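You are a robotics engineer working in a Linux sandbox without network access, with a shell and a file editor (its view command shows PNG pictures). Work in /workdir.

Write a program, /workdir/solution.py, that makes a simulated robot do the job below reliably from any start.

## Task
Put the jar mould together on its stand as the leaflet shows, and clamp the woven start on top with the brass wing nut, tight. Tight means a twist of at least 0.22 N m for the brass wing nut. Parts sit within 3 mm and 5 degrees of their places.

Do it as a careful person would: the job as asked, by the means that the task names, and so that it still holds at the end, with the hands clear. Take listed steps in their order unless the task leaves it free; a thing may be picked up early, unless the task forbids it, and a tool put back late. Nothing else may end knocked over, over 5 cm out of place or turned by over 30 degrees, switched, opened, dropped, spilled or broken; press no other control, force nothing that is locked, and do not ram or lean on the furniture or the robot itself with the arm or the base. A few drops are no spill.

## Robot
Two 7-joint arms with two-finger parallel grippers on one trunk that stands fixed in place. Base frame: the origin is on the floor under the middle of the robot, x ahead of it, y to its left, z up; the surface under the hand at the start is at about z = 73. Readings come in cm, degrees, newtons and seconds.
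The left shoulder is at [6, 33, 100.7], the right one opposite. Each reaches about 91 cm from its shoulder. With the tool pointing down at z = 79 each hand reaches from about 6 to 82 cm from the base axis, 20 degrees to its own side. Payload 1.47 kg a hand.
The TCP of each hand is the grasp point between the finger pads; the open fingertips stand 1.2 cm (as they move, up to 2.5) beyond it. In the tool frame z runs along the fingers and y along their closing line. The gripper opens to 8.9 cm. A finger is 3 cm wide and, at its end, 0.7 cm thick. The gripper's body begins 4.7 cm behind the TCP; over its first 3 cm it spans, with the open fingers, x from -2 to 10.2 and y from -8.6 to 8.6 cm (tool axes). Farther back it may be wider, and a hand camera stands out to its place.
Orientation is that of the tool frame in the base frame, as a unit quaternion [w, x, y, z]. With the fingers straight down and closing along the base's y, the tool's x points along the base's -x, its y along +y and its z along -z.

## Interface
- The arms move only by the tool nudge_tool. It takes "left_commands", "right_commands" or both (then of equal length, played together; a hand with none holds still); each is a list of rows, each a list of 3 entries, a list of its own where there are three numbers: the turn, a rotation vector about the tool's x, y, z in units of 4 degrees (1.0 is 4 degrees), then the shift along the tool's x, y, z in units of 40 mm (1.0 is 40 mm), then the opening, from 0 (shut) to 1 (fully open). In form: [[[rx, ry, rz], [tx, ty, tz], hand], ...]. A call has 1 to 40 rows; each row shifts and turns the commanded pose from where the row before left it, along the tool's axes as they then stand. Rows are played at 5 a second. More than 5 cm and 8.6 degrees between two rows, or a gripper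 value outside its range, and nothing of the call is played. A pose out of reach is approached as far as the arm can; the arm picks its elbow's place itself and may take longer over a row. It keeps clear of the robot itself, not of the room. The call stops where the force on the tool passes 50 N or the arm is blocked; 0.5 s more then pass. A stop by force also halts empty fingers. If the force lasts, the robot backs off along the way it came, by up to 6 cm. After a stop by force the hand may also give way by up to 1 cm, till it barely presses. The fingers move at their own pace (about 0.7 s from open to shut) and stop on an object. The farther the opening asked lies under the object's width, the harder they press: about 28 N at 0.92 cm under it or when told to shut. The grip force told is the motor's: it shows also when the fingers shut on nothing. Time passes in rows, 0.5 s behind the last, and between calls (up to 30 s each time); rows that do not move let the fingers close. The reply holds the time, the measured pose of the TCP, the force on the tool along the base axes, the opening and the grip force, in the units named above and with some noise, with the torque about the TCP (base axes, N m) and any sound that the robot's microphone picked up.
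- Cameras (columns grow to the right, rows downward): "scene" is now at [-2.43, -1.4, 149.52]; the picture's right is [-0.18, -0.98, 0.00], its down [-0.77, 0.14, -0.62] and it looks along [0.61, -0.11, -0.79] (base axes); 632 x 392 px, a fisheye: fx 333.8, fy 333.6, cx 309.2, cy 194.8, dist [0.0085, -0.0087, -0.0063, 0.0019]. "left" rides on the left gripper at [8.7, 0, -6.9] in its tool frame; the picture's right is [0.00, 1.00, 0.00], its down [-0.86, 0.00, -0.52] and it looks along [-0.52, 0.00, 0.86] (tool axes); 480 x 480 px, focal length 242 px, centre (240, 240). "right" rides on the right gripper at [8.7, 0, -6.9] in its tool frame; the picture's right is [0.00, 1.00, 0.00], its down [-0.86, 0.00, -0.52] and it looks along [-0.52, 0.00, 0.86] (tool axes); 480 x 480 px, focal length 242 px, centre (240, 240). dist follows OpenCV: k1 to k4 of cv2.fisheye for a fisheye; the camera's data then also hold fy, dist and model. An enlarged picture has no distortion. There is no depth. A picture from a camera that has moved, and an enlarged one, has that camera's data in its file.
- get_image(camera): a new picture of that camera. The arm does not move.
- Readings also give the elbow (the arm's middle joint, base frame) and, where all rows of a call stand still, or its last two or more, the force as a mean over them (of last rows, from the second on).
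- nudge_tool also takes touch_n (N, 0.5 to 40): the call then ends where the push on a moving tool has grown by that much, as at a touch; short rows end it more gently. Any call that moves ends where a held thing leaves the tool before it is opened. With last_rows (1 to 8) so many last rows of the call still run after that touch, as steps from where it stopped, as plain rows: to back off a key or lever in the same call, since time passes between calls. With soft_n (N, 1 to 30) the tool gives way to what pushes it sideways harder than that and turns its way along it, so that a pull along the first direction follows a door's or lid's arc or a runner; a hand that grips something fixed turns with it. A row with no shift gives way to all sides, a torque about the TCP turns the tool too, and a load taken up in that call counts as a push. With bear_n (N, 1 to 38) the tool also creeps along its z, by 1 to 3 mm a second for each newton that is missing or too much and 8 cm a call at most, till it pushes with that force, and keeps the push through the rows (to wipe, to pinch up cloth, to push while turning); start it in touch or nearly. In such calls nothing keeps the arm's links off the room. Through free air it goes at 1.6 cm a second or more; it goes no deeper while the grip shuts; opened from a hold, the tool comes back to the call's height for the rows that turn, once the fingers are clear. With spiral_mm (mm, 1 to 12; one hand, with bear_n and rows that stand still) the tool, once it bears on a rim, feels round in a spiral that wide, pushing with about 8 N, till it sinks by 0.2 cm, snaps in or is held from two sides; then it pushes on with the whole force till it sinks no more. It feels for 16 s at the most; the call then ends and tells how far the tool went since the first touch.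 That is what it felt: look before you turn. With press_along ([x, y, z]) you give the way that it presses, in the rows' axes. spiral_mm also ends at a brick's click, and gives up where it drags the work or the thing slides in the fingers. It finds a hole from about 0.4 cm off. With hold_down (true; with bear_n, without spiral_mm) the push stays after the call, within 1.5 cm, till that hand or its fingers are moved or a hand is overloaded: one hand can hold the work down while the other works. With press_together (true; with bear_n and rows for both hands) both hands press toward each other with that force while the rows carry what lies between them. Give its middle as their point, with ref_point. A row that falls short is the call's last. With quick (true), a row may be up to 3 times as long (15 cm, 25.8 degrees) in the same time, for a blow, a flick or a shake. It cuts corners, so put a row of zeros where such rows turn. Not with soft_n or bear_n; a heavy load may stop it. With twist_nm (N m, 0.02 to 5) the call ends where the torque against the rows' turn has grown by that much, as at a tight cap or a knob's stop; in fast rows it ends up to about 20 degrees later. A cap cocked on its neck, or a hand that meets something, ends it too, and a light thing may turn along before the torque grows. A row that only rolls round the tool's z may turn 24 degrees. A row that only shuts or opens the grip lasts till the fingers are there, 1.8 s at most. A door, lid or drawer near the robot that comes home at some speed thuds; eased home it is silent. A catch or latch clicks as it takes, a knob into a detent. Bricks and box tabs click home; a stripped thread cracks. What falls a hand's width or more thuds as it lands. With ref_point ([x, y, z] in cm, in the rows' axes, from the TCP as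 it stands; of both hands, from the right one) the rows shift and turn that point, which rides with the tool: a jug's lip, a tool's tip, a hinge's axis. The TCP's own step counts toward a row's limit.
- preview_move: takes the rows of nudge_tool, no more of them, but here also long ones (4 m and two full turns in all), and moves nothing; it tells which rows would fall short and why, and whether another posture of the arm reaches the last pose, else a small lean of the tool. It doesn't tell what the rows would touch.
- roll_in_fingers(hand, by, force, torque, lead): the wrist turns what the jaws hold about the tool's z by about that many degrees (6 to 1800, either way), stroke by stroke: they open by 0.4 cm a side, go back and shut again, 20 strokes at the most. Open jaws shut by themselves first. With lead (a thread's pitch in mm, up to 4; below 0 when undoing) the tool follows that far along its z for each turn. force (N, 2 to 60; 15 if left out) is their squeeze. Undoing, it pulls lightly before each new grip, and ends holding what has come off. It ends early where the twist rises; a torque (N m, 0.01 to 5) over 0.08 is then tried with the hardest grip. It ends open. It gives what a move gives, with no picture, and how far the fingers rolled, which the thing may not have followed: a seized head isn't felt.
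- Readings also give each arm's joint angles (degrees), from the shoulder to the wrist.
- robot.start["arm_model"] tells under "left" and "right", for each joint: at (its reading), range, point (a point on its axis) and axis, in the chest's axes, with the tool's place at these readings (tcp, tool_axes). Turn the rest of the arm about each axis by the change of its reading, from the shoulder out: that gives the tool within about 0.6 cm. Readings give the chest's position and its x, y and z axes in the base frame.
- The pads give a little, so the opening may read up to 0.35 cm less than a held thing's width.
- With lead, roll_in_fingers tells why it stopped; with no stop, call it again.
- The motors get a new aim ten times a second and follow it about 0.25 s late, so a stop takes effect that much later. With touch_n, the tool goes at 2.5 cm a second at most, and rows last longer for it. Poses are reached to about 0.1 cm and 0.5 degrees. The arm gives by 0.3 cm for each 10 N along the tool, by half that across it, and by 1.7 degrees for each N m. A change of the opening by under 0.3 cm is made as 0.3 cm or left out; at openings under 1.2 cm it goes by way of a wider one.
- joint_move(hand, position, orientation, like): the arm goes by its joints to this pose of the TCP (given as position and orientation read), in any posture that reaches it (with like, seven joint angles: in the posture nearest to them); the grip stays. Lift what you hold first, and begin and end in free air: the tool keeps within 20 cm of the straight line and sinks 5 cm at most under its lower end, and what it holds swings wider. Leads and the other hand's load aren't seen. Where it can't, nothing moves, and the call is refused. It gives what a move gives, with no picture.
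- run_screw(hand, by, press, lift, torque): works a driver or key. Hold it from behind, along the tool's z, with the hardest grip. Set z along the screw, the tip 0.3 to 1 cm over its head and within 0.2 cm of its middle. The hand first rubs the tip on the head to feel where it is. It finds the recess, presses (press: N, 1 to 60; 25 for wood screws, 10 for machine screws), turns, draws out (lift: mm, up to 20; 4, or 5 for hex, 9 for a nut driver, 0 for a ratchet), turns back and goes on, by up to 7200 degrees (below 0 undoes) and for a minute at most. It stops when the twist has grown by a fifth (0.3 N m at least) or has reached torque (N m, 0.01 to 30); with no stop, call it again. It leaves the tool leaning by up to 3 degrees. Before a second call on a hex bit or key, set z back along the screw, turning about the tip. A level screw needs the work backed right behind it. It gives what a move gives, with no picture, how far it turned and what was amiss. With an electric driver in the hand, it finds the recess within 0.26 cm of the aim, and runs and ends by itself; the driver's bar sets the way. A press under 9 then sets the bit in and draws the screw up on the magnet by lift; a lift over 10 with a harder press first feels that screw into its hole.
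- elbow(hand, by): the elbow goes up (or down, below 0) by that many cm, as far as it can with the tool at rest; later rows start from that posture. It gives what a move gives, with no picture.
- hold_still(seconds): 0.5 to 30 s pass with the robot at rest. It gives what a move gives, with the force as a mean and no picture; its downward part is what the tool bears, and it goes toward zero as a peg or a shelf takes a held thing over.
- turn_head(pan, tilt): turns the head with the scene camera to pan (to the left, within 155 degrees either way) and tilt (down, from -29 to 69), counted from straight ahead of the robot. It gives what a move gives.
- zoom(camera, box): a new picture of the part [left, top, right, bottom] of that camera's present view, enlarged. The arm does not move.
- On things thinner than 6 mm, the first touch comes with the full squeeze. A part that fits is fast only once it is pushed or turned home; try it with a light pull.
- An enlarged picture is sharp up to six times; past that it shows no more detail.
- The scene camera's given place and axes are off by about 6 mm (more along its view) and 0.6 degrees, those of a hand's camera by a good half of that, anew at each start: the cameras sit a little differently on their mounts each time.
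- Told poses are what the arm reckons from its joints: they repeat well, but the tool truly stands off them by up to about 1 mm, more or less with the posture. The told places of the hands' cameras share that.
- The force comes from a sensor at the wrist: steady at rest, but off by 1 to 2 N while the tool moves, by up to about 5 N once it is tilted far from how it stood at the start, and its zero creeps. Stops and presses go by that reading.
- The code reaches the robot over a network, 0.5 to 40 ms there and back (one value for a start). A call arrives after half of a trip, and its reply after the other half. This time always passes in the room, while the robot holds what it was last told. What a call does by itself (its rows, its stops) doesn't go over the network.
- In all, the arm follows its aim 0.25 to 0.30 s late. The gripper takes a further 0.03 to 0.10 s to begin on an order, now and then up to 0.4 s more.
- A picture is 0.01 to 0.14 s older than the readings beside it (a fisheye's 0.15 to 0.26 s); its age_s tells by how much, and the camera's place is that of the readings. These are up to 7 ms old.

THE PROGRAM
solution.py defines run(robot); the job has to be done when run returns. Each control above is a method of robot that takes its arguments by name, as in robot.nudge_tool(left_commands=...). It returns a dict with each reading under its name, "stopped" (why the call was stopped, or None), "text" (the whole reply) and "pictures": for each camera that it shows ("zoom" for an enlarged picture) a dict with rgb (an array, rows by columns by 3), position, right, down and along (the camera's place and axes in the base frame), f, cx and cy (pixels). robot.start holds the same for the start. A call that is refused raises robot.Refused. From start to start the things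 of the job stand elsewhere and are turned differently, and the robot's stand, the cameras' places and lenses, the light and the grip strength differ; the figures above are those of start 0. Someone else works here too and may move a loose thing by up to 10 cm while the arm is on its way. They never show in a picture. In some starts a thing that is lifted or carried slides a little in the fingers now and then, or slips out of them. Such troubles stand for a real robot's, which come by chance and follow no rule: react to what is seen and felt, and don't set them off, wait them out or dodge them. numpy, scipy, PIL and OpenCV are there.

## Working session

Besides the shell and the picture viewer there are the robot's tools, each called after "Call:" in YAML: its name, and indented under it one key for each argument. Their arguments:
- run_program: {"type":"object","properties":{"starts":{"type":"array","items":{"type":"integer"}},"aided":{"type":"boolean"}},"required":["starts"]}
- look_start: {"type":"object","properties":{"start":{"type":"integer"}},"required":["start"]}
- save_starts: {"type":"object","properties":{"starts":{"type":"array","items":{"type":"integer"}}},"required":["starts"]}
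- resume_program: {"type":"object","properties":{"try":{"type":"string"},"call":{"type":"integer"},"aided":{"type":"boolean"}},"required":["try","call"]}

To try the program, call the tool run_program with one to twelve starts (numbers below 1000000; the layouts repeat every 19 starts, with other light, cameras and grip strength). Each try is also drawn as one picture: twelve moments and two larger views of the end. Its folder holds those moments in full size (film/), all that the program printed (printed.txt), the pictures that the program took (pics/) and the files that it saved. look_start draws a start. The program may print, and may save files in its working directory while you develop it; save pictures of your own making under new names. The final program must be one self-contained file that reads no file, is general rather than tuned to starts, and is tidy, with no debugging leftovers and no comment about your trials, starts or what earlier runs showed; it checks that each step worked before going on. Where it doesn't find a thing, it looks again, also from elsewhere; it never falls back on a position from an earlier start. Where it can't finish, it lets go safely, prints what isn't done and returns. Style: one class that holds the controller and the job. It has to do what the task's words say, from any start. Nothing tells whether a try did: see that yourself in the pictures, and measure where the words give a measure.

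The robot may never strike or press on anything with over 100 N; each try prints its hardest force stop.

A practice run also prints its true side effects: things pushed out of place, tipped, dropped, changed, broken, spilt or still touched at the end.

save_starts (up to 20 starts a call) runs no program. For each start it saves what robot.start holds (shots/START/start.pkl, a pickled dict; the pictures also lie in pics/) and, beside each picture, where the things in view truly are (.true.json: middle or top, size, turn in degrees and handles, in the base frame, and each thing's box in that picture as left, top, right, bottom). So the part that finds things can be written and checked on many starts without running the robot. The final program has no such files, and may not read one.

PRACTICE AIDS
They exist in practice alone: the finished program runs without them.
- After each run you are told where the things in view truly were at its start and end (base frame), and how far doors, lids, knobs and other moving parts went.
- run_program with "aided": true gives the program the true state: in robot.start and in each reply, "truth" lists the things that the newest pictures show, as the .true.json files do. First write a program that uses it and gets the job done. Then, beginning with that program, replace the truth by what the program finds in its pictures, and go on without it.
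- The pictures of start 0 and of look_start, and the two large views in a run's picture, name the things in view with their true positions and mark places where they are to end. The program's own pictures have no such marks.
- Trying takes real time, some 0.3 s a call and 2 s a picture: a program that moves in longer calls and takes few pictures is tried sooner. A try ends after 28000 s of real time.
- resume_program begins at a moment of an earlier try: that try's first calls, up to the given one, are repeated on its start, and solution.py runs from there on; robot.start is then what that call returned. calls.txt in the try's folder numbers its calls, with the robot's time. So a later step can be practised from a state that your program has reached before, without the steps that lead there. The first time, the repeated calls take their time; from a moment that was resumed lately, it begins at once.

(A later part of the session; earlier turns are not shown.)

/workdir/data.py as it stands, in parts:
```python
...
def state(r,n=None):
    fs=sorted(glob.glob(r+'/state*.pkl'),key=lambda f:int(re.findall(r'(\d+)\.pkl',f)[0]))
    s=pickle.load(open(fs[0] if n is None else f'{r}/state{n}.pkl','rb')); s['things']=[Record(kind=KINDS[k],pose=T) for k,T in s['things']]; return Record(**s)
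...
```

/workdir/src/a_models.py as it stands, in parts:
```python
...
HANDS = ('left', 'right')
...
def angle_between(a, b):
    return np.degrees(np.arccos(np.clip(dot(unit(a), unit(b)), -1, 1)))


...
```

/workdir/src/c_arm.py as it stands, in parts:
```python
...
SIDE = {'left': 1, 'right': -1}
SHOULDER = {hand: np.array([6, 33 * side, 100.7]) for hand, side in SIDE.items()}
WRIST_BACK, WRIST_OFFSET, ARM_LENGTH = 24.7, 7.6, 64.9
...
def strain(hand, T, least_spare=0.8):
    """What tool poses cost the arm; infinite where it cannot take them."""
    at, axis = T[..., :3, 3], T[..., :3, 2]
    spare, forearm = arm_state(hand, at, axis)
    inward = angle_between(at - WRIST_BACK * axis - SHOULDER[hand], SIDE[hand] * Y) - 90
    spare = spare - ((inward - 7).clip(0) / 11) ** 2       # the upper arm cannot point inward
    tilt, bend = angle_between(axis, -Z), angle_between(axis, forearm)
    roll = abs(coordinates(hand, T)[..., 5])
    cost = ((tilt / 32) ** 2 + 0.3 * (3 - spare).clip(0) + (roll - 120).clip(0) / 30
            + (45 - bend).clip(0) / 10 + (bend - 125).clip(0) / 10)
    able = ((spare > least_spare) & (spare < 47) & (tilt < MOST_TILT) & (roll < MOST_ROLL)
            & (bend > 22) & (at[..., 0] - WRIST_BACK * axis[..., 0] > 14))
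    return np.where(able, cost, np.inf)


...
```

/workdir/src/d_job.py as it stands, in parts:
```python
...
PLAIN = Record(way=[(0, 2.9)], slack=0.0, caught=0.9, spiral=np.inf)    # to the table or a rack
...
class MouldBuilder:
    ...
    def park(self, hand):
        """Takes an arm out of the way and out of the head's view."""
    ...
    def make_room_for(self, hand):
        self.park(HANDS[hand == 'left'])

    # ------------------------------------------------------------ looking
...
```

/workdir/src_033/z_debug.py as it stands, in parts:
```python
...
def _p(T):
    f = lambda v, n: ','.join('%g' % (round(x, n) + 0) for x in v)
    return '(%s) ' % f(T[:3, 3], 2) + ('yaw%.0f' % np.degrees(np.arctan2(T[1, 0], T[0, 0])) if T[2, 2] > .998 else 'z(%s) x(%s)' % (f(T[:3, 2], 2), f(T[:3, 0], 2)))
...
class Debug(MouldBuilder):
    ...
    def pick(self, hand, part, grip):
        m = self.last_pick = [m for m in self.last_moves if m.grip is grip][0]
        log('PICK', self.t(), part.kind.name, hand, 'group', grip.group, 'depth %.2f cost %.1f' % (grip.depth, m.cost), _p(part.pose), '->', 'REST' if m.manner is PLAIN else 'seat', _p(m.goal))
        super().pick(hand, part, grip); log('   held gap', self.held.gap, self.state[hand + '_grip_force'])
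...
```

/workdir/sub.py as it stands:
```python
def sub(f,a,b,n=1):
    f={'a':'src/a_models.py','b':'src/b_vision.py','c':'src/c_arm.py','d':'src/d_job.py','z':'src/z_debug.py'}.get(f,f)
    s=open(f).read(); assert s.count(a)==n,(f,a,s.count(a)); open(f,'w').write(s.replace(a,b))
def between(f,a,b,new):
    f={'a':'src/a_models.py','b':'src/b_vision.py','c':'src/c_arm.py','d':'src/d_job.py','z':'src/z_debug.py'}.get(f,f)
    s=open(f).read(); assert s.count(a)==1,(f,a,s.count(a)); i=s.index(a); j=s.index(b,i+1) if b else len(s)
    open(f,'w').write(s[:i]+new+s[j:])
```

Call:
run_program:
  starts: [1]
  aided: true

```text
start 1: the program ran to its end; ended at 190 s after 58 calls; force stops 0; side effects: none; picture: runs/036_start1/film.png
truly, at the start (base frame, cm): wide mould stave middle [73.4, 29.0, 80.3], turned -180.0 degrees; narrow key stave middle [73.5, -24.0, 80.3], turned -180.0 degrees; wide mould stave middle [73.4, 19.5, 80.3], turned -180.0 degrees; narrow key stave middle [73.5, -33.5, 80.3], turned -180.0 degrees; wide mould stave middle [73.4, 10.0, 80.3], turned -180.0 degrees; narrow key stave middle [73.5, -43.0, 80.3], turned -180.0 degrees; round mould core middle [62.0, 19.6, 78.9], turned 177.0 degrees; brass neck hoop middle [53.3, 5.3, 73.8], turned -111.0 degrees; woven jar start middle [58.0, -27.0, 75.4], turned 90.0 degrees; brass wing nut middle [58.0, -35.5, 75.0], turned -90.0 degrees
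truly, at the end (base frame, cm): wide mould stave middle [73.4, 29.0, 80.3], turned -180.0 degrees; narrow key stave middle [73.5, -24.0, 80.3], turned -180.0 degrees; wide mould stave middle [73.4, 19.5, 80.3], turned -180.0 degrees; narrow key stave middle [73.5, -33.5, 80.3], turned -180.0 degrees; wide mould stave middle [73.4, 10.0, 80.3], turned -180.0 degrees; narrow key stave middle [73.5, -43.0, 80.3], turned -180.0 degrees; round mould core middle [62.0, 19.6, 78.9], turned 177.0 degrees; brass neck hoop middle [53.3, 5.3, 73.8], turned -111.0 degrees; woven jar start middle [58.0, -27.0, 75.4], turned 90.0 degrees; brass wing nut middle [58.0, -35.5, 75.0], turned -90.0 degrees
t [ 30 -20  97] (0, 0) miss 0.1 [-112.1, 48.5, 148.9, 149.8, -24.0, 75.6, -57.1] [1.41, -51.58, 123.5] model 0.0
right [ 30 -45  97] (0, 0) miss 0.2 [-143.8, 64.0, 134.8, 147.8, -39.2, 88.2, -53.9] [-11.7, -50.58, 116.88] model 0.0
right [ 55 -50  97] (0, 0) miss 0.0 [-85.2, 32.2, 80.8, 103.4, -33.6, 73.9, -48.5] [12.48, -48.8, 125.1] model 0.0
right [ 60 -10  97] (0, 0) miss 0.1 [-24.5, 42.2, 69.9, 84.1, -39.9, 81.1, -43.8] [27.19, -37.2, 121.19] model 0.0
right (45, -10, 100) (0.8, 0) miss 0.1 [-86.1, 36.7, 132.9, 145.8, -81.8, 55.7, -34.4] [10.81, -47.29, 126.31] model 2.1
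right (45, -20, 100) (0, 1.2) miss 0.2 [-95.2, 91.6, 98.9, 139.8, -27.8, 52.2, -23.9] [8.49, -62.7, 100.72] model 4.6
right (40, -20, 100) (-0.6, 0) miss 0.1 [-53.5, 56.8, 99.7, 102.1, -27.4, 111.7, -37.0] [24.39, -49.2, 117.5] model 1.5
right [ 24. -50. 112.] (0, 0) miss 0.1 [-109.8, 84.7, 152.0, 119.1, -42.0, 136.3, -55.5] [-1.4, -60.9, 108.0] model 1.4
parked 144.9 [-155.5, 59.5, 148.9, 124.8, -27.9, 108.5, -92.2] [-13.8, 44.99, 119.4]
left [50 30 97] (0, 0) miss 0.2 [-140.2, 6.3, 145.3, 122.4, -4.2, 62.8, 47.0] [8.81, 34.59, 130.3] model 0.0
left [69.   7.  95.6] (0, 0) miss 0.1 [-145.0, -52.4, 149.5, 44.9, 24.0, 87.2, 49.2] [28.79, 20.29, 115.0] model inf
left [64  0 95] (0, 0) miss 0.1 [-134.2, -47.6, 148.1, 55.5, 23.3, 82.5, 46.7] [25.21, 17.29, 117.19] model inf
left [ 50 -15  97] (0, 0) miss 0.1 [-114.6, -41.5, 149.2, 62.1, 19.6, 80.9, 47.9] [17.91, 13.4, 119.6] model inf
left [ 35 -10  97] (0, 0) miss 0.1 [-89.6, -11.1, 142.6, 105.4, 7.6, 65.7, 48.4] [9.09, 23.19, 128.61] model inf
left [30 20 97] (0, 0) miss 0.2 [-112.3, 48.7, 148.7, 149.7, -23.9, 75.8, 62.1] [1.29, 51.69, 123.4] model 0.0
left [30 45 97] (0, 0) miss 0.2 [-144.5, 63.7, 136.1, 148.1, -38.9, 88.3, 66.3] [-11.91, 50.28, 117.09] model 0.0
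left [55 50 97] (0, 0) miss 0.2 [-85.0, 32.5, 80.7, 103.4, -33.7, 73.9, 71.5] [12.61, 48.9, 124.99] model 0.0
left [60 10 97] (0, 0) miss 0.3 [-25.6, 42.6, 71.3, 84.7, -40.4, 81.3, 76.2] [27.2, 37.6, 121.09] model 0.0
left (45, 10, 100) (0.8, 0) miss 0.1 [-85.5, 36.3, 132.7, 145.4, -81.6, 55.9, 86.1] [10.98, 47.12, 126.4] model 2.1
left (45, 20, 100) (0, -1.2) miss 0.0 [-94.9, 90.9, 99.0, 139.4, -27.4, 52.3, 95.5] [8.71, 62.59, 101.11] model 4.6
left (40, 20, 100) (-0.6, 0) miss 0.1 [-53.6, 56.3, 99.3, 101.9, -26.8, 111.6, 82.8] [24.39, 49.21, 117.7] model 1.5
left [ 24.  50. 112.] (0, 0) miss 0.1 [-86.1, 94.4, 162.1, 115.4, -41.8, 152.4, -33.4] [9.6, 62.41, 103.51] model 1.4
```

```bash
cd /workdir && head -36 runs/036_start1/printed.txt | sed 's/(0, 0) //; s/\.[0-9],/,/g'
```

```text
parked 5.2 [17, -56, -29, 125, -25, 105, -96.6] [-14.12, -42.11, 120.72]
right [ 50 -30  97] miss 0.3 [36, -6, -30, 122, -3, 63, -73.4] [8.51, -34, 130.28] model 0.0
right [69.  -7.  95.6] miss 0.1 [31, 50, -21, 45, 16, 85, -68.2] [28.99, -21.11, 115.4] model inf
right [64  0 95] miss 0.1 [39, 44, -19, 56, 13, 80, -69.5] [25.71, -18.92, 117.9] model inf
right [50 15 97] miss 0.1 [56, 39, -15, 61, 9, 79, -67.5] [19.49, -14.91, 120.09] model inf
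right [35 10 97] miss 0.1 [66, 9, -11, 105, 2, 65, -67.3] [10.79, -24.51, 128.8] model inf
right [ 30 -20  97] miss 0.1 [53, -43, -20, 150, -14, 72, -66.8] [-2.29, -47.52, 125.41] model 0.0
right [ 30 -45  97] miss 0.1 [23, -55, -38, 149, -31, 80, -63.0] [-12.69, -44, 120.81] model 0.0
right [ 55 -50  97] miss 0.1 [38, 20, -65, 103, 20, 69, -86.8] [18, -29, 127.39] model 0.0
right [ 60 -10  97] miss 0.2 [59, 30, -48, 85, 22, 74, -80.8] [18.51, -19.52, 124.1] model 0.0
right (45, -10, 100) (0, 0) miss 0.1 [74, -28, -32, 146, -74, 43, -36.9] [6.01, -43, 128.6] model 2.1
right (45, -20, 100) (0, 1.2) miss 0.1 [83, -79, -81, 139, -13, 48, -36.0] [7.91, -62.09, 106.7] model 4.6
right (40, -20, 100) (-0, 0) miss 0.0 [124, -46, -85, 103, -20, 107, -44.1] [22, -47, 121.21] model 1.5
right [ 24. -50. 112.] miss 0.1 [62, -80, -30, 120, -41, 130, -62.6] [-4, -59, 110.0] model 1.4
parked 47.4 [17, -56, -29, 125, -25, 105, -96.8] [-13.99, 42, 120.7]
left [50 30 97] miss 0.1 [5, -5, -0, 122, -0, 63, 43.7] [8.59, 32.91, 130.41] model 0.0
left [69.   7.  95.6] miss 0.1 [20, 49, 5, 46, -4, 84, 59.2] [29.79, 23.79, 116.02] model inf
left [64  0 95] miss 0.2 [25, 43, 7, 56, -5, 79, 58.7] [27.41, 22, 118.2] model inf
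left [ 50 -15  97] miss 0.1 [40, 39, 12, 61, -8, 79, 61.0] [22, 17, 120.09] model inf
left [ 35 -10  97] miss 0.1 [38, 9, 18, 105, -3, 66, 56.0] [12.59, 25, 128.72] model inf
left [30 20 97] miss 0.2 [27, -41, 1, 151, 0, 69, 38.2] [-7, 39, 126.19] model 0.0
left [30 45 97] miss 0.1 [-1, -44, -20, 151, -14, 72, 40.3] [-10.99, 34.31, 125.1] model 0.0
left [55 50 97] miss 0.1 [2, 10, -23, 104, 4, 65, 43.9] [16, 34.69, 128.7] model 0.0
left [60 10 97] miss 0.3 [27, 23, -5, 85, 2, 71, 51.6] [20, 25, 125.39] model 0.0
left (45, 10, 100) (0, 0) miss 0.1 [27, -23, 7, 148, -56, 26, 72.6] [-0.59, 35.71, 129.6] model 2.1
left (45, 20, 100) (0, -1.2) miss 0.1 [77, -52, -79, 139, 23, 50, 56.3] [6.32, 56.11, 119.5] model 4.6
left (40, 20, 100) (-0, 0) miss 0.2 [126, -24, -100, 103, -6, 102, 58.2] [17.79, 40, 126.97] model 1.5
left [ 24.  50. 112.] miss 0.1 [79, -89, -24, 117, -43, 143, -47.7] [3.01, 62.09, 106.0] model 1.4
parked 99.7 [-155, 59, 148, 125, -28, 108, -91.9] [-13.81, -45, 119.4]
right [ 50 -30  97] miss 0.1 [-120, 9, 127, 122, -8, 63, -69.8] [8.91, -36.37, 130.08] model 0.0
right [69.  -7.  95.6] miss 0.2 [-142, -53, 143, 44, 28, 88, -72.4] [28.59, -19.71, 114.73] model inf
right [64  0 95] miss 0.1 [-131, -48, 142, 56, 27, 82, -75.0] [24.62, -16.49, 117.02] model inf
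right [50 15 97] miss 0.1 [-114, -42, 147, 61, 20, 81, -73.1] [17.89, -13.19, 119.5] model inf
right [35 10 97] miss 0.2 [-91, -10, 145, 105, 7, 65, -71.0] [9, -23.31, 128.72] model inf
right [ 30 -20  97] miss 0.1 [-112, 48, 148, 149, -24, 75, -57.1] [1.41, -51.58, 123.5] model 0.0
right [ 30 -45  97] miss 0.2 [-143, 64, 134, 147, -39, 88, -53.9] [-11, -50.58, 116.88] model 0.0
```

```bash
cd /workdir && cat > e24.py <<'EOF'
from sub import *
sub('c', """    inward = angle_between(at - WRIST_BACK * axis - SHOULDER[hand], SIDE[hand] * Y) - 90
    spare = spare - ((inward - 7).clip(0) / 11) ** 2       # the upper arm cannot point inward
""", "")
sub('d', """        self.park(HANDS[hand == 'left'])
""", """        \"\"\"Parks the other arm, and this one as well if its shoulder has wound up towards its end.\"\"\"
        self.park(HANDS[hand == 'left'])
        if abs(self.state[hand + '_joint angles'][0]) > 115:
            self.park(hand)
""")
sub('z', "'REST' if m.manner is PLAIN else 'seat', _p(m.goal))", "'REST' if m.manner is PLAIN else 'seat', _p(m.goal), 'j', [round(j) for j in self.state[hand + '_joint angles'][:3]])")
EOF
python3 e24.py && ./build.sh && export OMP_NUM_THREADS=1 OPENBLAS_NUM_THREADS=1 && (python3 t6.py 1 9 & python3 t6.py 12 14 16; wait) | cut -c1-190; grep -n "drop_at\|FORCE" src/z_debug.py | cut -c1-200
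```

```text
2007 solution.py
1 13 5 wid:l100=2.7 wid:l0*=6.0 wid:l-99=2.0 wid:l1050=1.6 nar:r-49=2.1 nar:r100=2.5 nar:r50=2.1 cor:r100=1.9 hoo:r0=1.0 wov:r50=1.0 win:r0=0.8
9 28 4 wid:r0=0.8 wid:r1=0.8 wid:l0=0.5 nar:r-49=1.8 nar:r-50=1.8 nar:r-50=1.8 cor:r0=0.9 hoo:r0=0.8 wov:r0=0.8 win:r625*=10.6 win:r0=0.6
12 31 4 wid:l0=0.9 wid:r1=0.5 wid:l0=0.5 nar:r-49=1.8 nar:r-50=1.8 nar:r-50=1.8 cor:r0=0.9 hoo:l0=0.8 wov:r0=0.8 win:r1225*=9.2 win:r0=0.6
14 22 4 wid:l0=0.8 wid:l1=0.6 wid:l0=0.5 nar:r-49=1.8 nar:r-50=1.8 nar:r-50=1.8 cor:r0=0.9 hoo:l0=0.8 wov:r0=0.8 win:r1225*=9.3 win:r0=0.6
16 25 5 wid:l100=2.0 wid:l-99=2.3 wid:l1050=1.6 nar:r-49=1.8 nar:r50=1.8 nar:r-50=1.8 cor:r0=0.9 hoo:r0=0.8 wov:r0=0.8 win:r1290*=9.5 win:r0=0.6
3:FORCE = {}
99:        if FORCE and self.held and self.last_pick.manner is not PLAIN:
102:            if self.dropped[key] < FORCE.get(key[0], 0):
103:                self.dropped[key] += 1; self.drop_at = self.rng.uniform(0.03, 1)
105:    drop_at = None
107:        if self.drop_at is not None:
108:            k = int(self.drop_at * len(rows)); self.drop_at = None; gap = self.held.grip.gap + 1
110:            super().play(hand, rows, **options); log('FORCED DROP', self.t(), k, _p(self.held.part.pose)); self.lose_hold()
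```

```bash
cd /workdir && ls && wc -l src/*.py solution.py && head -12 src/z_debug.py && cat build.sh
```

```text
Q1.pkl
Q2.pkl
Q3.pkl
Q4.pkl
__pycache__
base.py
build.sh
cal0.npy
cal0.py
data.py
e1.py
e10.py
e11.py
e12.py
e13.py
e14.py
e15.py
e16.py
e17.py
e18.py
e19.py
e2.py
e20.py
e21.py
e22.py
e23.py
e24.py
e3.py
e4.py
e5.py
e6.py
e7.py
e8.py
e9.py
geo.py
lg.sh
lg2.sh
lib.py
mk.sh
mont.py
off.py
pics
rect.py
runs
sf1.py
sf2.py
sf3.py
sf4.py
sf5.py
sf6.py
shapefit.py
shots
solution.py
src
src_029
src_030
src_033
start0
sub.py
t1.py
t10.py
t11.py
t12.py
t13.py
t14.py
t15.py
t16.py
t17.py
t18.py
t19.py
t2.py
t20.py
t21.py
t22.py
t23.py
t24.py
t3.py
t4.py
t5.py
t6.py
t7.py
t8.py
t9.py
v
   284 src/a_models.py
   366 src/b_vision.py
   309 src/c_arm.py
   926 src/d_job.py
   122 src/z_debug.py
  2007 solution.py
  4014 total


FORCE = {}
from collections import Counter
import time as _time, pickle as _pickle
_log = open('log.txt', 'w')
def log(*a):
    print(*a, file=_log, flush=True)
def _draw(v, things, k=1):
    im = np.ascontiguousarray(v.rgb[..., ::-1]).copy()
    for t in things:
        for u, w in outline(t, v, [x for x in _B.things if x.pose is not t.pose], 500).pixels: im[int(round(w)), int(round(u))] = (255, 255, 0)
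#!/bin/bash
cd /workdir
if [ "$1" = final ]; then cat src/[a-y]_*.py > solution.py; else cat src/[a-z]_*.py > solution.py; fi
python3 -m py_compile solution.py && wc -l solution.py
```

```bash
cd /workdir && sed -i "3s/.*/FORCE = {'wing nut':2}/" src/z_debug.py && ./build.sh && cat src/a_models.py src/c_arm.py
```

```text
2007 solution.py
"""Puts the jar mould together on its stand and clamps the woven start with the wing nut.

Every thing has a small 3-D model. It is found by matching the model's edges in pictures,
carried along a route that is checked against a height map, set down by touch and looked at
afterwards. Units are cm, degrees and newtons. A pose is a 4 x 4 matrix in the base frame.
"""
from contextlib import suppress
from types import SimpleNamespace as Record

import cv2
import numpy as np
from numpy.lib.stride_tricks import sliding_window_view
from numpy.linalg import inv, norm
from scipy.spatial import ConvexHull
from scipy.spatial.transform import Rotation

X, Y, Z = np.eye(3)
HANDS = ('left', 'right')
FULL_GAP = 8.9


# ---------------------------------------------------------------- poses

def pose(at=(0, 0, 0), turn=(0, 0, 0)):
    """The pose with this place and this rotation vector."""
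    T = np.eye(4)
    T[:3, :3] = Rotation.from_rotvec(np.radians(turn)).as_matrix()
    T[:3, 3] = at
    return T


def frame(x, y, z, at):
    """The pose, or the stack of poses, with these axes and this place."""
    top = np.stack(np.broadcast_arrays(x, y, z, at), -1)
    return np.concatenate([top, np.broadcast_to(np.eye(4)[3], top.shape[:-2] + (1, 4))], -2)


def apply(T, points):
    points = np.asarray(points, float)
    if points.ndim == 1:
        return T[..., :3, :3] @ points + T[..., :3, 3]
    return points @ np.swapaxes(T[..., :3, :3], -1, -2) + T[..., None, :3, 3]


def moved(T, shift):
    """The pose shifted along the base axes."""
    T = T.copy()
    T[..., :3, 3] += shift
    return T


def turned(T, turn, about):
    """The pose turned about a point, by a rotation vector in base axes."""
    return pose(about, turn) @ moved(T, -np.asarray(about))


def turn_between(A, B):
    return np.degrees(Rotation.from_matrix(B[:3, :3] @ A[:3, :3].T).as_rotvec())


def unit(v):
    return v / (norm(v, axis=-1, keepdims=True) + 1e-12)


def dot(a, b):
    return (a * b).sum(-1)


def angle_between(a, b):
    return np.degrees(np.arccos(np.clip(dot(unit(a), unit(b)), -1, 1)))


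def heading(angle):
    return np.array([np.cos(np.radians(angle)), np.sin(np.radians(angle)), 0])


def with_up(up):
    """The smallest turn that makes this direction of a thing point upward."""
    return pose(turn=unit(np.cross(up, Z)) * angle_between(np.asarray(up, float), Z))


# ---------------------------------------------------------------- shapes

def solid(corners):
    """A convex solid: its planes, its triangles and the creases between them."""
    corners = np.asarray(corners, float)
    hull = ConvexHull(corners)
    normals = hull.equations[:, :3]
    ends, one, other = map(np.array, zip(*[
        (np.delete(hull.simplices[i], k), normals[i], normals[j])
        for i, around in enumerate(hull.neighbors) for k, j in enumerate(around)
        if i < j and normals[i] @ normals[j] < 1 - 1e-7]))
    distinct = np.unique(hull.equations.round(4), axis=0, return_index=True)[1]
    return Record(corners=corners, planes=hull.equations[distinct], ends=corners[ends],
                  triangles=corners[hull.simplices], one=one, other=other)


def box(xs, ys, zs):
    return solid([(x, y, z) for x in xs for y in ys for z in zs])


def ring(radius, z, angles=np.arange(0, 360, 10)):
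    return np.array([radius * heading(a) + z * Z for a in angles])


def lathe(*profile):
    return solid(np.vstack([ring(radius, z) for radius, z in profile]))


def loop(points):
    return np.stack([points, np.roll(points, -1, 0)], 1)


def inside(body, points, depth=0.0):
    return (points @ body.planes[:, :3].T + body.planes[:, 3] < -depth).all(-1)


def hides(body, points, eye, shrink):
    """Which points the solid, made a little smaller, hides from the eye."""
    height = points @ body.planes[:, :3].T + body.planes[:, 3] + shrink
    slope = (eye - points) @ body.planes[:, :3].T + 1e-9
    crossing = -height / slope
    enters = np.where(slope < 0, crossing, 0).max(1).clip(0)
    return enters < np.where(slope > 0, crossing, 1).min(1).clip(None, 1)


def surface(bodies, spacing):
    """Points spread evenly over the solids."""
    triangles = np.vstack([body.triangles for body in bodies])
    areas = norm(np.cross(*np.swapaxes(triangles[:, 1:] - triangles[:, :1], 0, 1)), axis=1) / 2
    chance = np.random.default_rng(0)
    chosen = chance.choice(len(areas), int(8 * areas.sum() / spacing ** 2), p=areas / areas.sum())
    points = (triangles[chosen] * chance.dirichlet((1, 1, 1), len(chosen))[..., None]).sum(1)
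    points = np.vstack([body.corners for body in bodies] + [points])
    return points[np.unique(np.round(points / spacing), axis=0, return_index=True)[1]]


def model(name, colour, solids, lines=(), blocks=(), **facts):
    """A kind of thing. Solids and lines have edges to be seen; blocks only take up room."""
    ends, one, other = [np.zeros((0, 2, 3))], [np.zeros((0, 3))], [np.zeros((0, 3))]
    for body in solids:
        open_crease = np.ones(len(body.ends), bool)
        for neighbour in solids:
            if neighbour is not body:
                for side in (body.one - body.other, body.other - body.one):
                    open_crease &= ~inside(neighbour, body.ends.mean(1) + 0.03 * unit(side))
        ends.append(body.ends[open_crease])
        one.append(body.one[open_crease])
        other.append(body.other[open_crease])
    bodies = [*solids, *blocks]
    corners = np.vstack([body.corners for body in bodies])
    centre = (corners.min(0) + corners.max(0)) / 2
    radius = norm(corners - centre, axis=1).max()
    return Record(name=name, colour=colour, bodies=bodies, centre=centre, radius=radius,
                  ends=np.vstack(ends), one=np.vstack(one), other=np.vstack(other),
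                  lines=np.vstack([ends[0], *lines]), corners=corners,
                  cloud=surface(bodies, radius / 7), skin=surface(solids or blocks, radius / 7),
                  **{'rests': [Z], 'lying': (), 'symmetry': 1, 'fill': 0.4, 'clarity': 1.0,
                     'weight': 0.1, 'spiral': np.inf, **facts})


def pinch(closing, width, points, play=0.5, squeeze=0.92, cost=0.0, all_needed=False):
    """A way to hold a part: the jaws close along an axis on these points, or on many of them."""
    return Record(closing=closing, width=width, points=np.array(points), squeeze=squeeze, cost=cost,
                  gap=min(width + 2 * play, FULL_GAP), all_needed=all_needed)


def patch(one, other, count=7):
    """Points that fill the box between two corners."""
    shares = np.array(np.meshgrid(*[np.linspace(0, 1, count)] * 3)).reshape(3, -1).T
    return np.unique(one + shares * np.subtract(other, one), axis=0)


def stave(name, colour, half, **facts):
    """A sector of the jar. Its origin is where the tenon meets the foot; x points outward."""
    sin, cos = heading(half)[[1, 0]]

    def wedge(profile):
        corners = []
        for radius, z in profile:
            span = half - np.degrees(0.05 / radius)
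            corners += [*ring(radius, z, np.linspace(-span, span, 11))]
            corners += [(2.45, side * (2.45 * sin - 0.05) / cos, z) for side in (-1, 1)]
        return solid(np.array(corners) - 3.8 * X)

    def across(radius, low, high, cost):
        x = radius * cos - 3.8
        return pinch(Y, 2 * (radius * sin - 0.05 * cos), patch((x, 0, low), (x, 0, high)), cost=cost)

    belly = zip((5.15, 5.68, 6.035, 6.22, 6.21, 6.0, 5.615, 5.1, 4.5), np.arange(9) * 1.25)
    return model(
        name, colour,
        [wedge(belly), wedge([(3.8, 10), (3.8, 11.55), (3.64, 11.8)]),
         box((-.48, .48), (-.48, .48), (-1.3, 0))],
        rests=[Z, X, -X, heading(160), heading(200), heading(90 - half), heading(half - 90)],
        lying=[X],
        pinches=[pinch(X, 1.36, patch((-.68, -.6, 10.1), (-.68, .6, 11.7)), play=0.4),
                 across(3.8, 10.1, 11.7, cost=0.8),
                 pinch(X, 3.77, patch((.54, -.4, 3.6), (.54, .4, 5.2)), cost=1.0),
                 across(6.22, 3.6, 5.2, cost=0.8)], **facts)


def nut_wing(side):
    outline = ((.8, .3), (1.68, .55), (2.45, 1.62), (2.17, 2.31), (1.33, 2.1), (.8, 1.13))
    return solid([(side * x, y, z) for x, z in outline for y in (-.19, .19)])


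# Colours are ranges of log(red / green) and log(green / blue), counted from those of the table.
WOOD = (0.3, 0.5), (0.08, 0.35)
REDWOOD = (0.5, 1.0), (0, 0.28)
BRASS = (0.15, 0.8), (0.47, 3)
PAPER = (0.15, 0.35), (-0.25, -0.05)
SOCKET_RADIUS = 3.8
STAND_HEIGHT = 3.45

STAND = model(
    'stand', REDWOOD,
    [lathe((5.94, -3), (5.94, 0)), lathe((.375, 0), (.375, 13), (.27, 13.3))],
    lines=[loop(apply(pose(turn=a * Z), ring(.74, .01, (45, 135, 225, 315)) + SOCKET_RADIUS * X))
           for a in range(30, 360, 60)],
    blocks=[lathe((7.7, -STAND_HEIGHT), (7.7, -3))], symmetry=6, foot=STAND_HEIGHT)
RACK = model('rack', WOOD, [box((-3.2, 3.2), (-13.5, 13.5), (-1.7, 0)),
                            box((-3.5, 3.5), (-14.7, 14.7), (-2, -1.7))], symmetry=2, foot=2.0)
BOARD = model('board', WOOD, [box((-2.5, 2.5), (-7.5, 7.5), (0, .75))], symmetry=2, foot=0.0)
PEG = model('peg', WOOD, [lathe((1, -1.45), (1, -.05)), lathe((.4, -.05), (.4, 1))])
LEAFLET = model('leaflet', PAPER, [solid([
    (x, y, z) for x, z in ((-9.6, 0), (-9.6, .4), (5.5, 26.45), (9.6, 0)) for y in (-21, 21)])], foot=0.0)

# For a part, foot is the height of its origin over the table where it is laid out, and way lists
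# the offsets (outward, upward) from its place by which it comes in. The fingers need room for it
# down to the height slack. Below the height caught it is guided, and slides home when let go. If it
# stops above the height spiral, it is rubbed round until it sinks onto the rod.
WIDE = stave('wide stave', WOOD, 39, weight=1.2, foot=2.0, way=[(0, 2.9)], slack=0.4, caught=0.9)
NARROW = stave('narrow stave', REDWOOD, 21, weight=0.65, foot=2.0, way=[(4.6, 2.9), (0.1, 2.0)],
               slack=0.9, caught=1.1)
CORE = model(
    'core', WOOD,
    [lathe((1.9, 0), (2.35, 1.5), (2.35, 9.65)), lathe((1.2, 9.65), (1.2, 11.85))],
    lines=[loop(ring(.46, 11.86))], rests=[Z, X], lying=[X], symmetry=24,
    pinches=[pinch(Y, 2.35, patch((0, 0, 9.9), (0, 0, 11.8)), play=0.6),
             pinch(Y, 4.7, patch((0, 0, 4.5), (0, 0, 7)), play=0.7, cost=1.0)],
    weight=1.2, foot=0.0, way=[(0, 14.9)], slack=2.6, caught=6.0)
HOOP = model(
    'hoop', BRASS, [],
    lines=[loop(ring(radius, z)) for radius in (3.86, 4.15) for z in (0, 1.6)],
    blocks=[solid(np.vstack([ring(radius, z, (a, a + 10, a + 20))
                             for radius in (3.9, 4.15) for z in (0, 1.6)]))
            for a in range(0, 360, 20)],
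    rests=[Z, X], symmetry=24,
    pinches=[pinch(Y, 8.27, patch((0, 0, .2), (0, 0, 1.5)), squeeze=0.6),
             pinch(Y, 0.55, patch((-.3, 3.87, .2), (.3, 3.87, 1.5)), play=0.6, cost=2.0)],
    foot=0.0, way=[(0, 5.0)], slack=0.7, caught=1.1)
DISC = model(
    'woven start', None, [lathe((2.62, 0), (2.79, .1), (2.82, .2), (2.79, .3), (2.62, .4))],
    symmetry=24, fill=0.85, clarity=0.78,
    pinches=[pinch(Y, 5.65, patch((0, 0, 0), (0, 0, .3)), squeeze=0.35)],
    foot=2.2, way=[(0, 6.6)], slack=0.7, caught=1.1, spiral=1.05)
NUT = model(
    'wing nut', BRASS, [lathe((.94, 0), (.94, 1.14)), nut_wing(1), nut_wing(-1)],
    lines=[loop(ring(.42, z)) for z in (-.01, 1.15)],
    rests=[Z, Y, heading(72), heading(108), unit(Y - 0.5 * Z), unit(0.3 * Y - Z)],
    lying=[Y], symmetry=2,
    pinches=[pinch(Y, 0.4, patch((-1.3, 0, 1.4), (1.3, 0, 2.0)), play=0.7),
             *(pinch(heading(a), 4.9 * heading(a)[0] + .3 * abs(heading(a)[1]),
                     [(-2.45, 0, 1.62), (2.45, 0, 1.62)], squeeze=0.4, cost=0.5, all_needed=True)
               for a in (0, -9, 9, -18, 18)),
             pinch(Z, 2.15, [(-1.1, 0, 1.07), (1.1, 0, 1.07)], play=0.7, cost=0.5, all_needed=True)],
    foot=0.75, way=[(0, 3.0)], slack=0.0, caught=0.22, spiral=-0.3)


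def centre_of(thing):
    return apply(thing.pose, thing.kind.centre)


def resting_poses(kind, ups, step):
    """Every distinct way for a kind to rest at the origin with one of these directions up."""
    poses = []
    for up in ups:
        T = with_up(up)
        T[2, 3] = -apply(T, kind.corners[kind.corners[:, 2] >= 0])[:, 2].min()
        span = 360 / kind.symmetry if abs(up[2]) > 0.999 else 360
        poses += [pose(turn=a * Z) @ T for a in np.arange(0, span - step / 2 if span > 20 else 1, step)]
    return poses


# ---------------------------------------------------------------- the arms and the room they need

SIDE = {'left': 1, 'right': -1}
SHOULDER = {hand: np.array([6, 33 * side, 100.7]) for hand, side in SIDE.items()}
WRIST_BACK, WRIST_OFFSET, ARM_LENGTH = 24.7, 7.6, 64.9
MOST_TILT, MOST_ROLL = 92, 158
STAND_OFF = 1.5           # how far from a part the fingertips come to rest
HAND_CAMERA = frame(Y, (-0.857, 0, -0.515), (-0.515, 0, 0.857), (8.7, 0, -6.9))    # in the tool frame

CELL = 0.2
MAP_CORNER, MAP_SHAPE = np.array([0, -100]), (600, 1000)
LEEWAYS = ((0, -0.06), (0.6, 0.6), (1.2, 1.4), (2.4, 3.0))    # sideways and upward, by level

HAND_BODY = surface([box((-2.2, 3.2), (-5.2, 5.2), (-16, -4.7)), box((-5.5, -2), (-1.5, 1.5), (-12.5, -8)),
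                     box((8, 11), (-1.4, 1.4), (-10, -6.4)), box((3, 8), (-.5, .5), (-12, -9)),
                     lathe((4, -22), (4, -16))], 1.8)


def tip_reach(gap):
    """How far the fingertips stand beyond the TCP; they swing forward as they shut."""
    return np.sqrt(5.5 ** 2 - (np.asarray(gap) / 2 - 0.9) ** 2) - 3.0


def finger_points(gap, width):
    """Points, in the tool frame, on the room that the fingers sweep in shutting from gap to width."""
    tip, inner, outer = tip_reach(width), width / 2 + 0.1, gap / 2
    section = [(inner, tip), ((inner + outer) / 2 + 0.35, tip), (outer + 0.7, tip),
               (inner, tip - 1.2), (outer + 1.3, tip - 1.2), (outer + 1.3, tip - 2.8),
               (outer + 1.3, tip - 4.4)]
    knuckle, elbow = 5.5 + 0.35 * gap, -3.6 - 0.37 * gap
    linkage = [(knuckle, elbow), ((knuckle + outer + 1.3) / 2, (elbow + tip - 4.4) / 2)]
    return np.array([(x, side * y, z) for side in (-1, 1)
                     for xs, corners in ((np.linspace(-1.55, 1.55, 6), section), ((-1, 1), linkage))
                     for x in xs for y, z in corners])


def finger_things(tool, gap):
    """The fingers as things that hide others from the hand's camera."""
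    things = []
    for side in (-1, 1):
        inner, outer = side * gap / 2, side * (gap / 2 + 1.4)
        bodies = [box((-1.7, 1.7), (inner, outer), (-5, tip_reach(gap) + 0.1)),
                  box((-1.3, 1.3), (inner, side * 9), (-7, -2.5)),
                  box((-2, 3.3), (0, side * 9), (-9, -4.6))]
        things.append(Record(pose=tool, kind=Record(bodies=bodies, centre=np.zeros(3), radius=5.0)))
    return things


def arm_state(hand, at, axis):
    """For tool places and directions: how many cm of reach are left, and the forearm's direction."""
    out = at - WRIST_BACK * axis - SHOULDER[hand]
    along = dot(out, axis)
    across = norm(out - along[..., None] * axis, axis=-1)
    spare = ARM_LENGTH - np.hypot(across - WRIST_OFFSET, along)
    elbow = np.sqrt(spare.clip(0, 30))[..., None] * np.array([0, 2.8 * SIDE[hand], 3.0])
    return spare, unit(out - elbow)


def coordinates(hand, T):
    """Place, lean and roll of a tool. The roll is 0 in the middle of the last joint's range."""
    axis = T[..., :3, 2]
    _, forearm = arm_state(hand, T[..., :3, 3], axis)
    roll = -np.degrees(np.arctan2(dot(forearm, T[..., :3, 1]), dot(forearm, T[..., :3, 0])))
    lean = unit(axis[..., :2]) * np.radians(angle_between(axis, -Z))[..., None]
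    return np.concatenate([T[..., :3, 3], lean, roll[..., None]], -1)


def tool_at(hand, c):
    """The tool poses with these coordinates."""
    tilt = norm(c[..., 3:5], axis=-1, keepdims=True)
    axis = np.concatenate([np.sin(tilt) * unit(c[..., 3:5]), -np.cos(tilt)], -1)
    _, forearm = arm_state(hand, c[..., :3], axis)
    sideways, roll = unit(np.cross(axis, forearm)), np.radians(c[..., 5:])
    x = np.cos(roll) * np.cross(sideways, axis) + np.sin(roll) * sideways
    return frame(x, np.cross(axis, x), axis, c[..., :3])


def distance(a, b):
    """About how far the hand's outer parts move between two sets of coordinates."""
    change = a - b
    return norm(change[..., :3], axis=-1) + 15 * norm(change[..., 3:5], axis=-1) + 0.15 * abs(change[..., 5])


def between(a, b, step):
    return np.linspace(a, b, int(distance(a, b) / step) + 2)[1:]


def strain(hand, T, least_spare=0.8):
    """What tool poses cost the arm; infinite where it cannot take them."""
    at, axis = T[..., :3, 3], T[..., :3, 2]
    spare, forearm = arm_state(hand, at, axis)
    tilt, bend = angle_between(axis, -Z), angle_between(axis, forearm)
    roll = abs(coordinates(hand, T)[..., 5])
    cost = ((tilt / 32) ** 2 + 0.3 * (3 - spare).clip(0) + (roll - 120).clip(0) / 30
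            + (45 - bend).clip(0) / 10 + (bend - 125).clip(0) / 10)
    able = ((spare > least_spare) & (spare < 47) & (tilt < MOST_TILT) & (roll < MOST_ROLL)
            & (bend > 22) & (at[..., 0] - WRIST_BACK * axis[..., 0] > 14))
    return np.where(able, cost, np.inf)


def height_maps(things, table):
    """The height of whatever stands at each place, widened and raised by each level's leeway."""
    heights = np.full(MAP_SHAPE, table, np.float32)
    for thing in things:
        for body in thing.kind.bodies:
            corners = (apply(thing.pose, body.corners)[:, :2] - MAP_CORNER) / CELL
            low = corners.min(0).clip(0, MAP_SHAPE).astype(int)
            high = (corners.max(0) + 2).clip(0, MAP_SHAPE).astype(int)
            window = slice(low[0], high[0]), slice(low[1], high[1])
            cells = np.moveaxis(np.mgrid[window], 0, -1) * CELL + MAP_CORNER
            planes = body.planes @ inv(thing.pose)
            rise = np.where(abs(planes[:, 2]) < 1e-6, 1e-6, planes[:, 2])
            level = -(cells @ planes[:, :2].T + planes[:, 3]) / rise
            top, bottom = level[..., rise > 0].min(-1), level[..., rise < 0].max(-1)
            heights[window] = np.maximum(heights[window], np.where(top >= bottom, top, table))
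    sizes = [2 * round(sideways / CELL) + 1 for sideways, _ in LEEWAYS]
    return np.array([cv2.dilate(heights, cv2.getStructuringElement(cv2.MORPH_ELLIPSE, (size, size)))
                     + upward for size, (_, upward) in zip(sizes, LEEWAYS)])


def room(maps, level, points):
    """How high points are over a level's map."""
    cells = ((points[..., :2] - MAP_CORNER) / CELL + 0.5).clip(0, np.subtract(MAP_SHAPE, 1)).astype(int)
    return points[..., 2] - maps[level, cells[..., 0], cells[..., 1]]


def least_room(maps, level, poses, points):
    """For each of a stack of poses, the least room under a set of points that rides with it."""
    to_cells = np.diag([1 / CELL, 1 / CELL, 1, 1])[:3] @ pose((*(CELL / 2 - MAP_CORNER), 0))
    rows = np.swapaxes(to_cells @ poses, 0, 1).astype(np.float32)
    i, j, z = rows @ np.c_[points, np.ones(len(points))].T.astype(np.float32)
    cells = i.clip(0, MAP_SHAPE[0] - 1).astype(np.int32) + np.int32(MAP_SHAPE[0] * level)[..., None]
    cells = cells * MAP_SHAPE[1] + j.clip(0, MAP_SHAPE[1] - 1).astype(np.int32)
    return (z - maps.take(cells)).min(1)


def is_free(maps, level, hand, tools, points):
    """For a stack of tool poses: whether these points of fingers and load, the hand and the arm have room."""
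    level = np.broadcast_to(level, len(tools))
    free = least_room(maps, level, tools, points) > 0
    left = np.flatnonzero(free)
    for chunk in np.array_split(left, len(left) // 300 + 1):
        T = tools[chunk]
        _, forearm = arm_state(hand, T[:, :3, 3], T[:, :3, 2])
        link = unit(forearm - dot(forearm, T[:, :3, 2])[:, None] * T[:, :3, 2])
        wrist = apply(T, -WRIST_BACK * Z)
        arm = np.stack([wrist - offset * link - back * forearm for offset, back in (
            (0, 0), (4, 0), (8, 0), (8, 4), (8, 8), (8, 12), (8, 16))], 1)
        free[chunk] = ((least_room(maps, level[chunk].clip(1), T, HAND_BODY) > 0)
                       & (room(maps, 3, arm).min(1) > 4))
    return free


def waypoints(ends):
    """Coordinates that a route may pass: round each end, and scattered between the ends."""
    chance, count = np.random.default_rng(0), 700
    around = np.vstack([ring(5, z, range(0, 360, 45)) for z in (1, 5)]
                       + [z * Z for z in (2, 5, 9, 14, 20)])
    progress = chance.uniform(-0.15, 1.15, (count, 1)) + np.outer(chance.normal(0, 0.3, count),
                                                                  (0, 0, 0, 1, 1, 1))
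    scatter = chance.normal(0, (9, 9, 7, 0.1, 0.1, 8), (count, 6)) * chance.uniform(0.1, 1.3, (count, 1))
    scatter[:, 2] = abs(scatter[:, 2])
    return np.vstack([end + np.c_[around, 0 * around] for end in ends]
                     + [ends[0] + progress.clip(0, 1) * (ends[1] - ends[0]) + scatter])


def route_with_leeway(maps, hand, start, goal, gap, load, wish):
    """Closely spaced tool poses from start to goal, or None.

    Away from its ends the route keeps the leeway of the level wished for. A load is carried low.
    """
    ends, points = coordinates(hand, np.array([start, goal])), np.vstack([finger_points(gap, gap), load])
    levels = [is_free(maps, np.arange(4), hand, np.array([T] * 4), points).sum() - 1 for T in (start, goal)]

    def passable(c):
        tools, near = tool_at(hand, c), distance(c[:, None], ends)
        level = (levels + near / 4.5).min(1).clip(0, wish).astype(int)
        able = np.isfinite(strain(hand, tools, 0.4)) | (near[:, 0] < 5)
        return able & (is_free(maps, level, hand, tools, points) | (near.min(1) < 0.8))

    nodes = waypoints(ends)
    nodes = np.vstack([ends[0], nodes[passable(nodes)][:250], ends[1]])
    lengths = distance(nodes[:, None], nodes) + 3
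    if len(load):
        height = least_room(maps, np.zeros(len(nodes)), tool_at(hand, nodes), load)
        lengths *= 1 + (height[:, None] + height).clip(0) / 40
    ahead, cost, came_from = 1.4 * lengths[-1], np.full(len(nodes), np.inf), {}
    cost[0], lengths[:, 0] = 0, np.inf
    for _ in range(2500):
        offers = cost[:, None] + lengths + ahead
        i, j = np.unravel_index(offers.argmin(), offers.shape)
        if np.isinf(offers[i, j]):
            break
        if all(passable(between(nodes[i], nodes[j], step)).all() for step in (3.0, 0.8)):
            cost[j], came_from[j] = cost[i] + lengths[i, j], i
            lengths[:, j] = np.inf
        elif j < len(nodes) - 1:
            ahead[j] += 3
        lengths[i, j] = np.inf
        if np.isfinite(cost[-1]):
            legs = []
            while j:
                legs.insert(0, between(nodes[came_from[j]], nodes[j], 2.6))
                j = came_from[j]
            return tool_at(hand, np.vstack([part for leg in legs for part in (leg, leg[-1])]))
    return None


def find_route(maps, hand, start, goal, gap, load):
    """A route with ample leeway if there is one, else one with little, else None."""
    routes = (route_with_leeway(maps, hand, start, goal, gap, load, wish)
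              for wish in (2 if len(load) else 3, 1))
    return next((route for route in routes if route is not None), None)


def rows_through(start, poses, opening, step, turn):
    """Rows for nudge_tool that lead from a pose through others in straight lines."""
    rows = []
    for goal in poses:
        shift, rotation = goal[:3, 3] - start[:3, 3], turn_between(start, goal)
        count = int(max(norm(shift) / step, norm(rotation) / turn)) + 1
        for k in range(count):
            axes = pose(turn=rotation * k / count)[:3, :3] @ start[:3, :3]
            rows.append([(rotation @ axes / count / 4).tolist(), (shift @ axes / count / 4).tolist(),
                         float(opening)])
        start = goal
    return rows


# ---------------------------------------------------------------- grips

def list_grips(kind):
    """All the sound ways to hold a kind of part, as tool poses in the part's frame, with their costs."""
    cloud, found = surface(kind.bodies, 0.2), []
    asides, depths = (a.ravel() for a in np.meshgrid(np.arange(-2, 3) * 0.55, np.arange(0.07, 1.7, 0.13)))
    for family, way in enumerate(kind.pinches):
        middle, tip = way.points.mean(0), tip_reach(way.width)
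        sag = kind.weight * np.cross(way.closing, cloud.mean(0) - middle)
        for lean in (0, 10, -10, 20, -20, 30, -30, 45, -45, 58, -58, 75, -75, 90, -90):
            approach = apply(pose(turn=lean * way.closing), -Y if way.closing[2] else -Z)
            base = frame(np.cross(way.closing, approach), way.closing, approach, middle)
            points, contacts = apply(inv(base), cloud), apply(inv(base), way.points)
            beside = points[(abs(points[:, 1]) > way.width / 2 + 0.12) & (abs(points[:, 1]) < way.gap / 2 + 1.4)]
            for aside, depth in zip(asides, depths):
                inward = np.minimum(1.45 - abs(contacts[:, 0] - aside), depth - contacts[:, 2])
                covered = (np.min if way.all_needed else np.mean)((0.3 + 1.6 * inward).clip(0, 1))
                blocked = ((abs(beside[:, 0] - aside) < 1.62) & (beside[:, 2] < depth + 0.1)).any()
                if covered < 0.3 or blocked or points[:, 2].min() < depth - tip - 4.2:
                    continue
                tool = base @ pose((aside, 0, depth - tip))
                cost = (way.cost + 4 * (1 - covered) ** 2 + 10 * (way.all_needed and covered < 0.75)
                        + 0.15 * abs(aside) + 0.1 * abs(depth - 0.8))
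                within = points[(abs(points[:, 0] - aside) < 2) & (abs(points[:, 1]) < way.gap / 2 + 1)]
                for flip in (0, 180) if kind.symmetry == 1 or middle[1] else (0,):
                    found.append((tool @ pose(turn=flip * Z), cost, way.width, way.gap,
                                  depth - within[:, 2].min(), way.squeeze, 1000 * family + 5 * lean + flip // 180,
                                  lean == 0 and abs(aside) < 0.1 and family == 0, sag))
    keys = 'tool', 'cost', 'width', 'gap', 'depth', 'squeeze', 'group', 'plain', 'sag'
    return Record(**dict(zip(keys, map(np.array, zip(*found)))))


def twins(kind, T):
    """The poses in which a part looks the same as in this one."""
    return np.array([T @ pose(turn=a * Z) for a in np.arange(kind.symmetry) * 360 / kind.symmetry])


def grip_costs(maps, hand, grips, poses, manner):
    """What it costs to have each grip on a part in each of these poses; by grip and pose.

    The hand must be able to come and go along its axis, and to take the part along its way. The
    part's weight should not swing it round between the pads.
    """
    costs = strain(hand, poses @ grips.tool[:, None]) + (grips.sag @ poses[:, 2, :3].T / 3) ** 2
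    for width, gap in np.unique(np.c_[grips.width, grips.gap], axis=0):
        fingers = finger_points(gap, width) * (1.1, 1, 1)
        rows, columns = np.nonzero(np.isfinite(costs) & (grips.width[:, None] == width))
        tools = poses[columns] @ grips.tool[rows]
        back = -tools[:, :3, 2] * (grips.depth[rows, None] + STAND_OFF)
        shifts = [manner.slack * Z + share * back for share in (0, 0.5, 1)]
        shifts += [offset_from(poses[columns], offset) for offset in manner.way]
        cost = costs[rows, columns]
        for shift in shifts:
            left = np.flatnonzero(np.isfinite(cost))
            T = moved(tools[left], shift[left])
            cost[left] = np.where(is_free(maps, 0, hand, T, fingers),
                                  np.maximum(cost[left], strain(hand, T)), np.inf)
        for level in (0, 1):
            cost += 0.4 * (least_room(maps, level, tools, fingers) < 0)
        costs[rows, columns] = cost
    return costs


def offset_from(T, offset):
    """A step of a part's way in base axes: so far along the part's x, and so high."""
    return offset[0] * T[..., :3, 0] + offset[1] * Z


def lift_from(maps, part):
    """How far up a part has to go to be clear of what it stands in."""
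    return max(2.5, 0.8 - room(maps, 0, apply(part.pose, part.kind.cloud)).min())


def best_of_groups(grips, costs):
    """Which grip of each sort is the cheapest."""
    order = np.argsort(costs)
    order = order[np.isfinite(costs[order])]
    return order[np.unique(grips.group[order], return_index=True)[1]]
```

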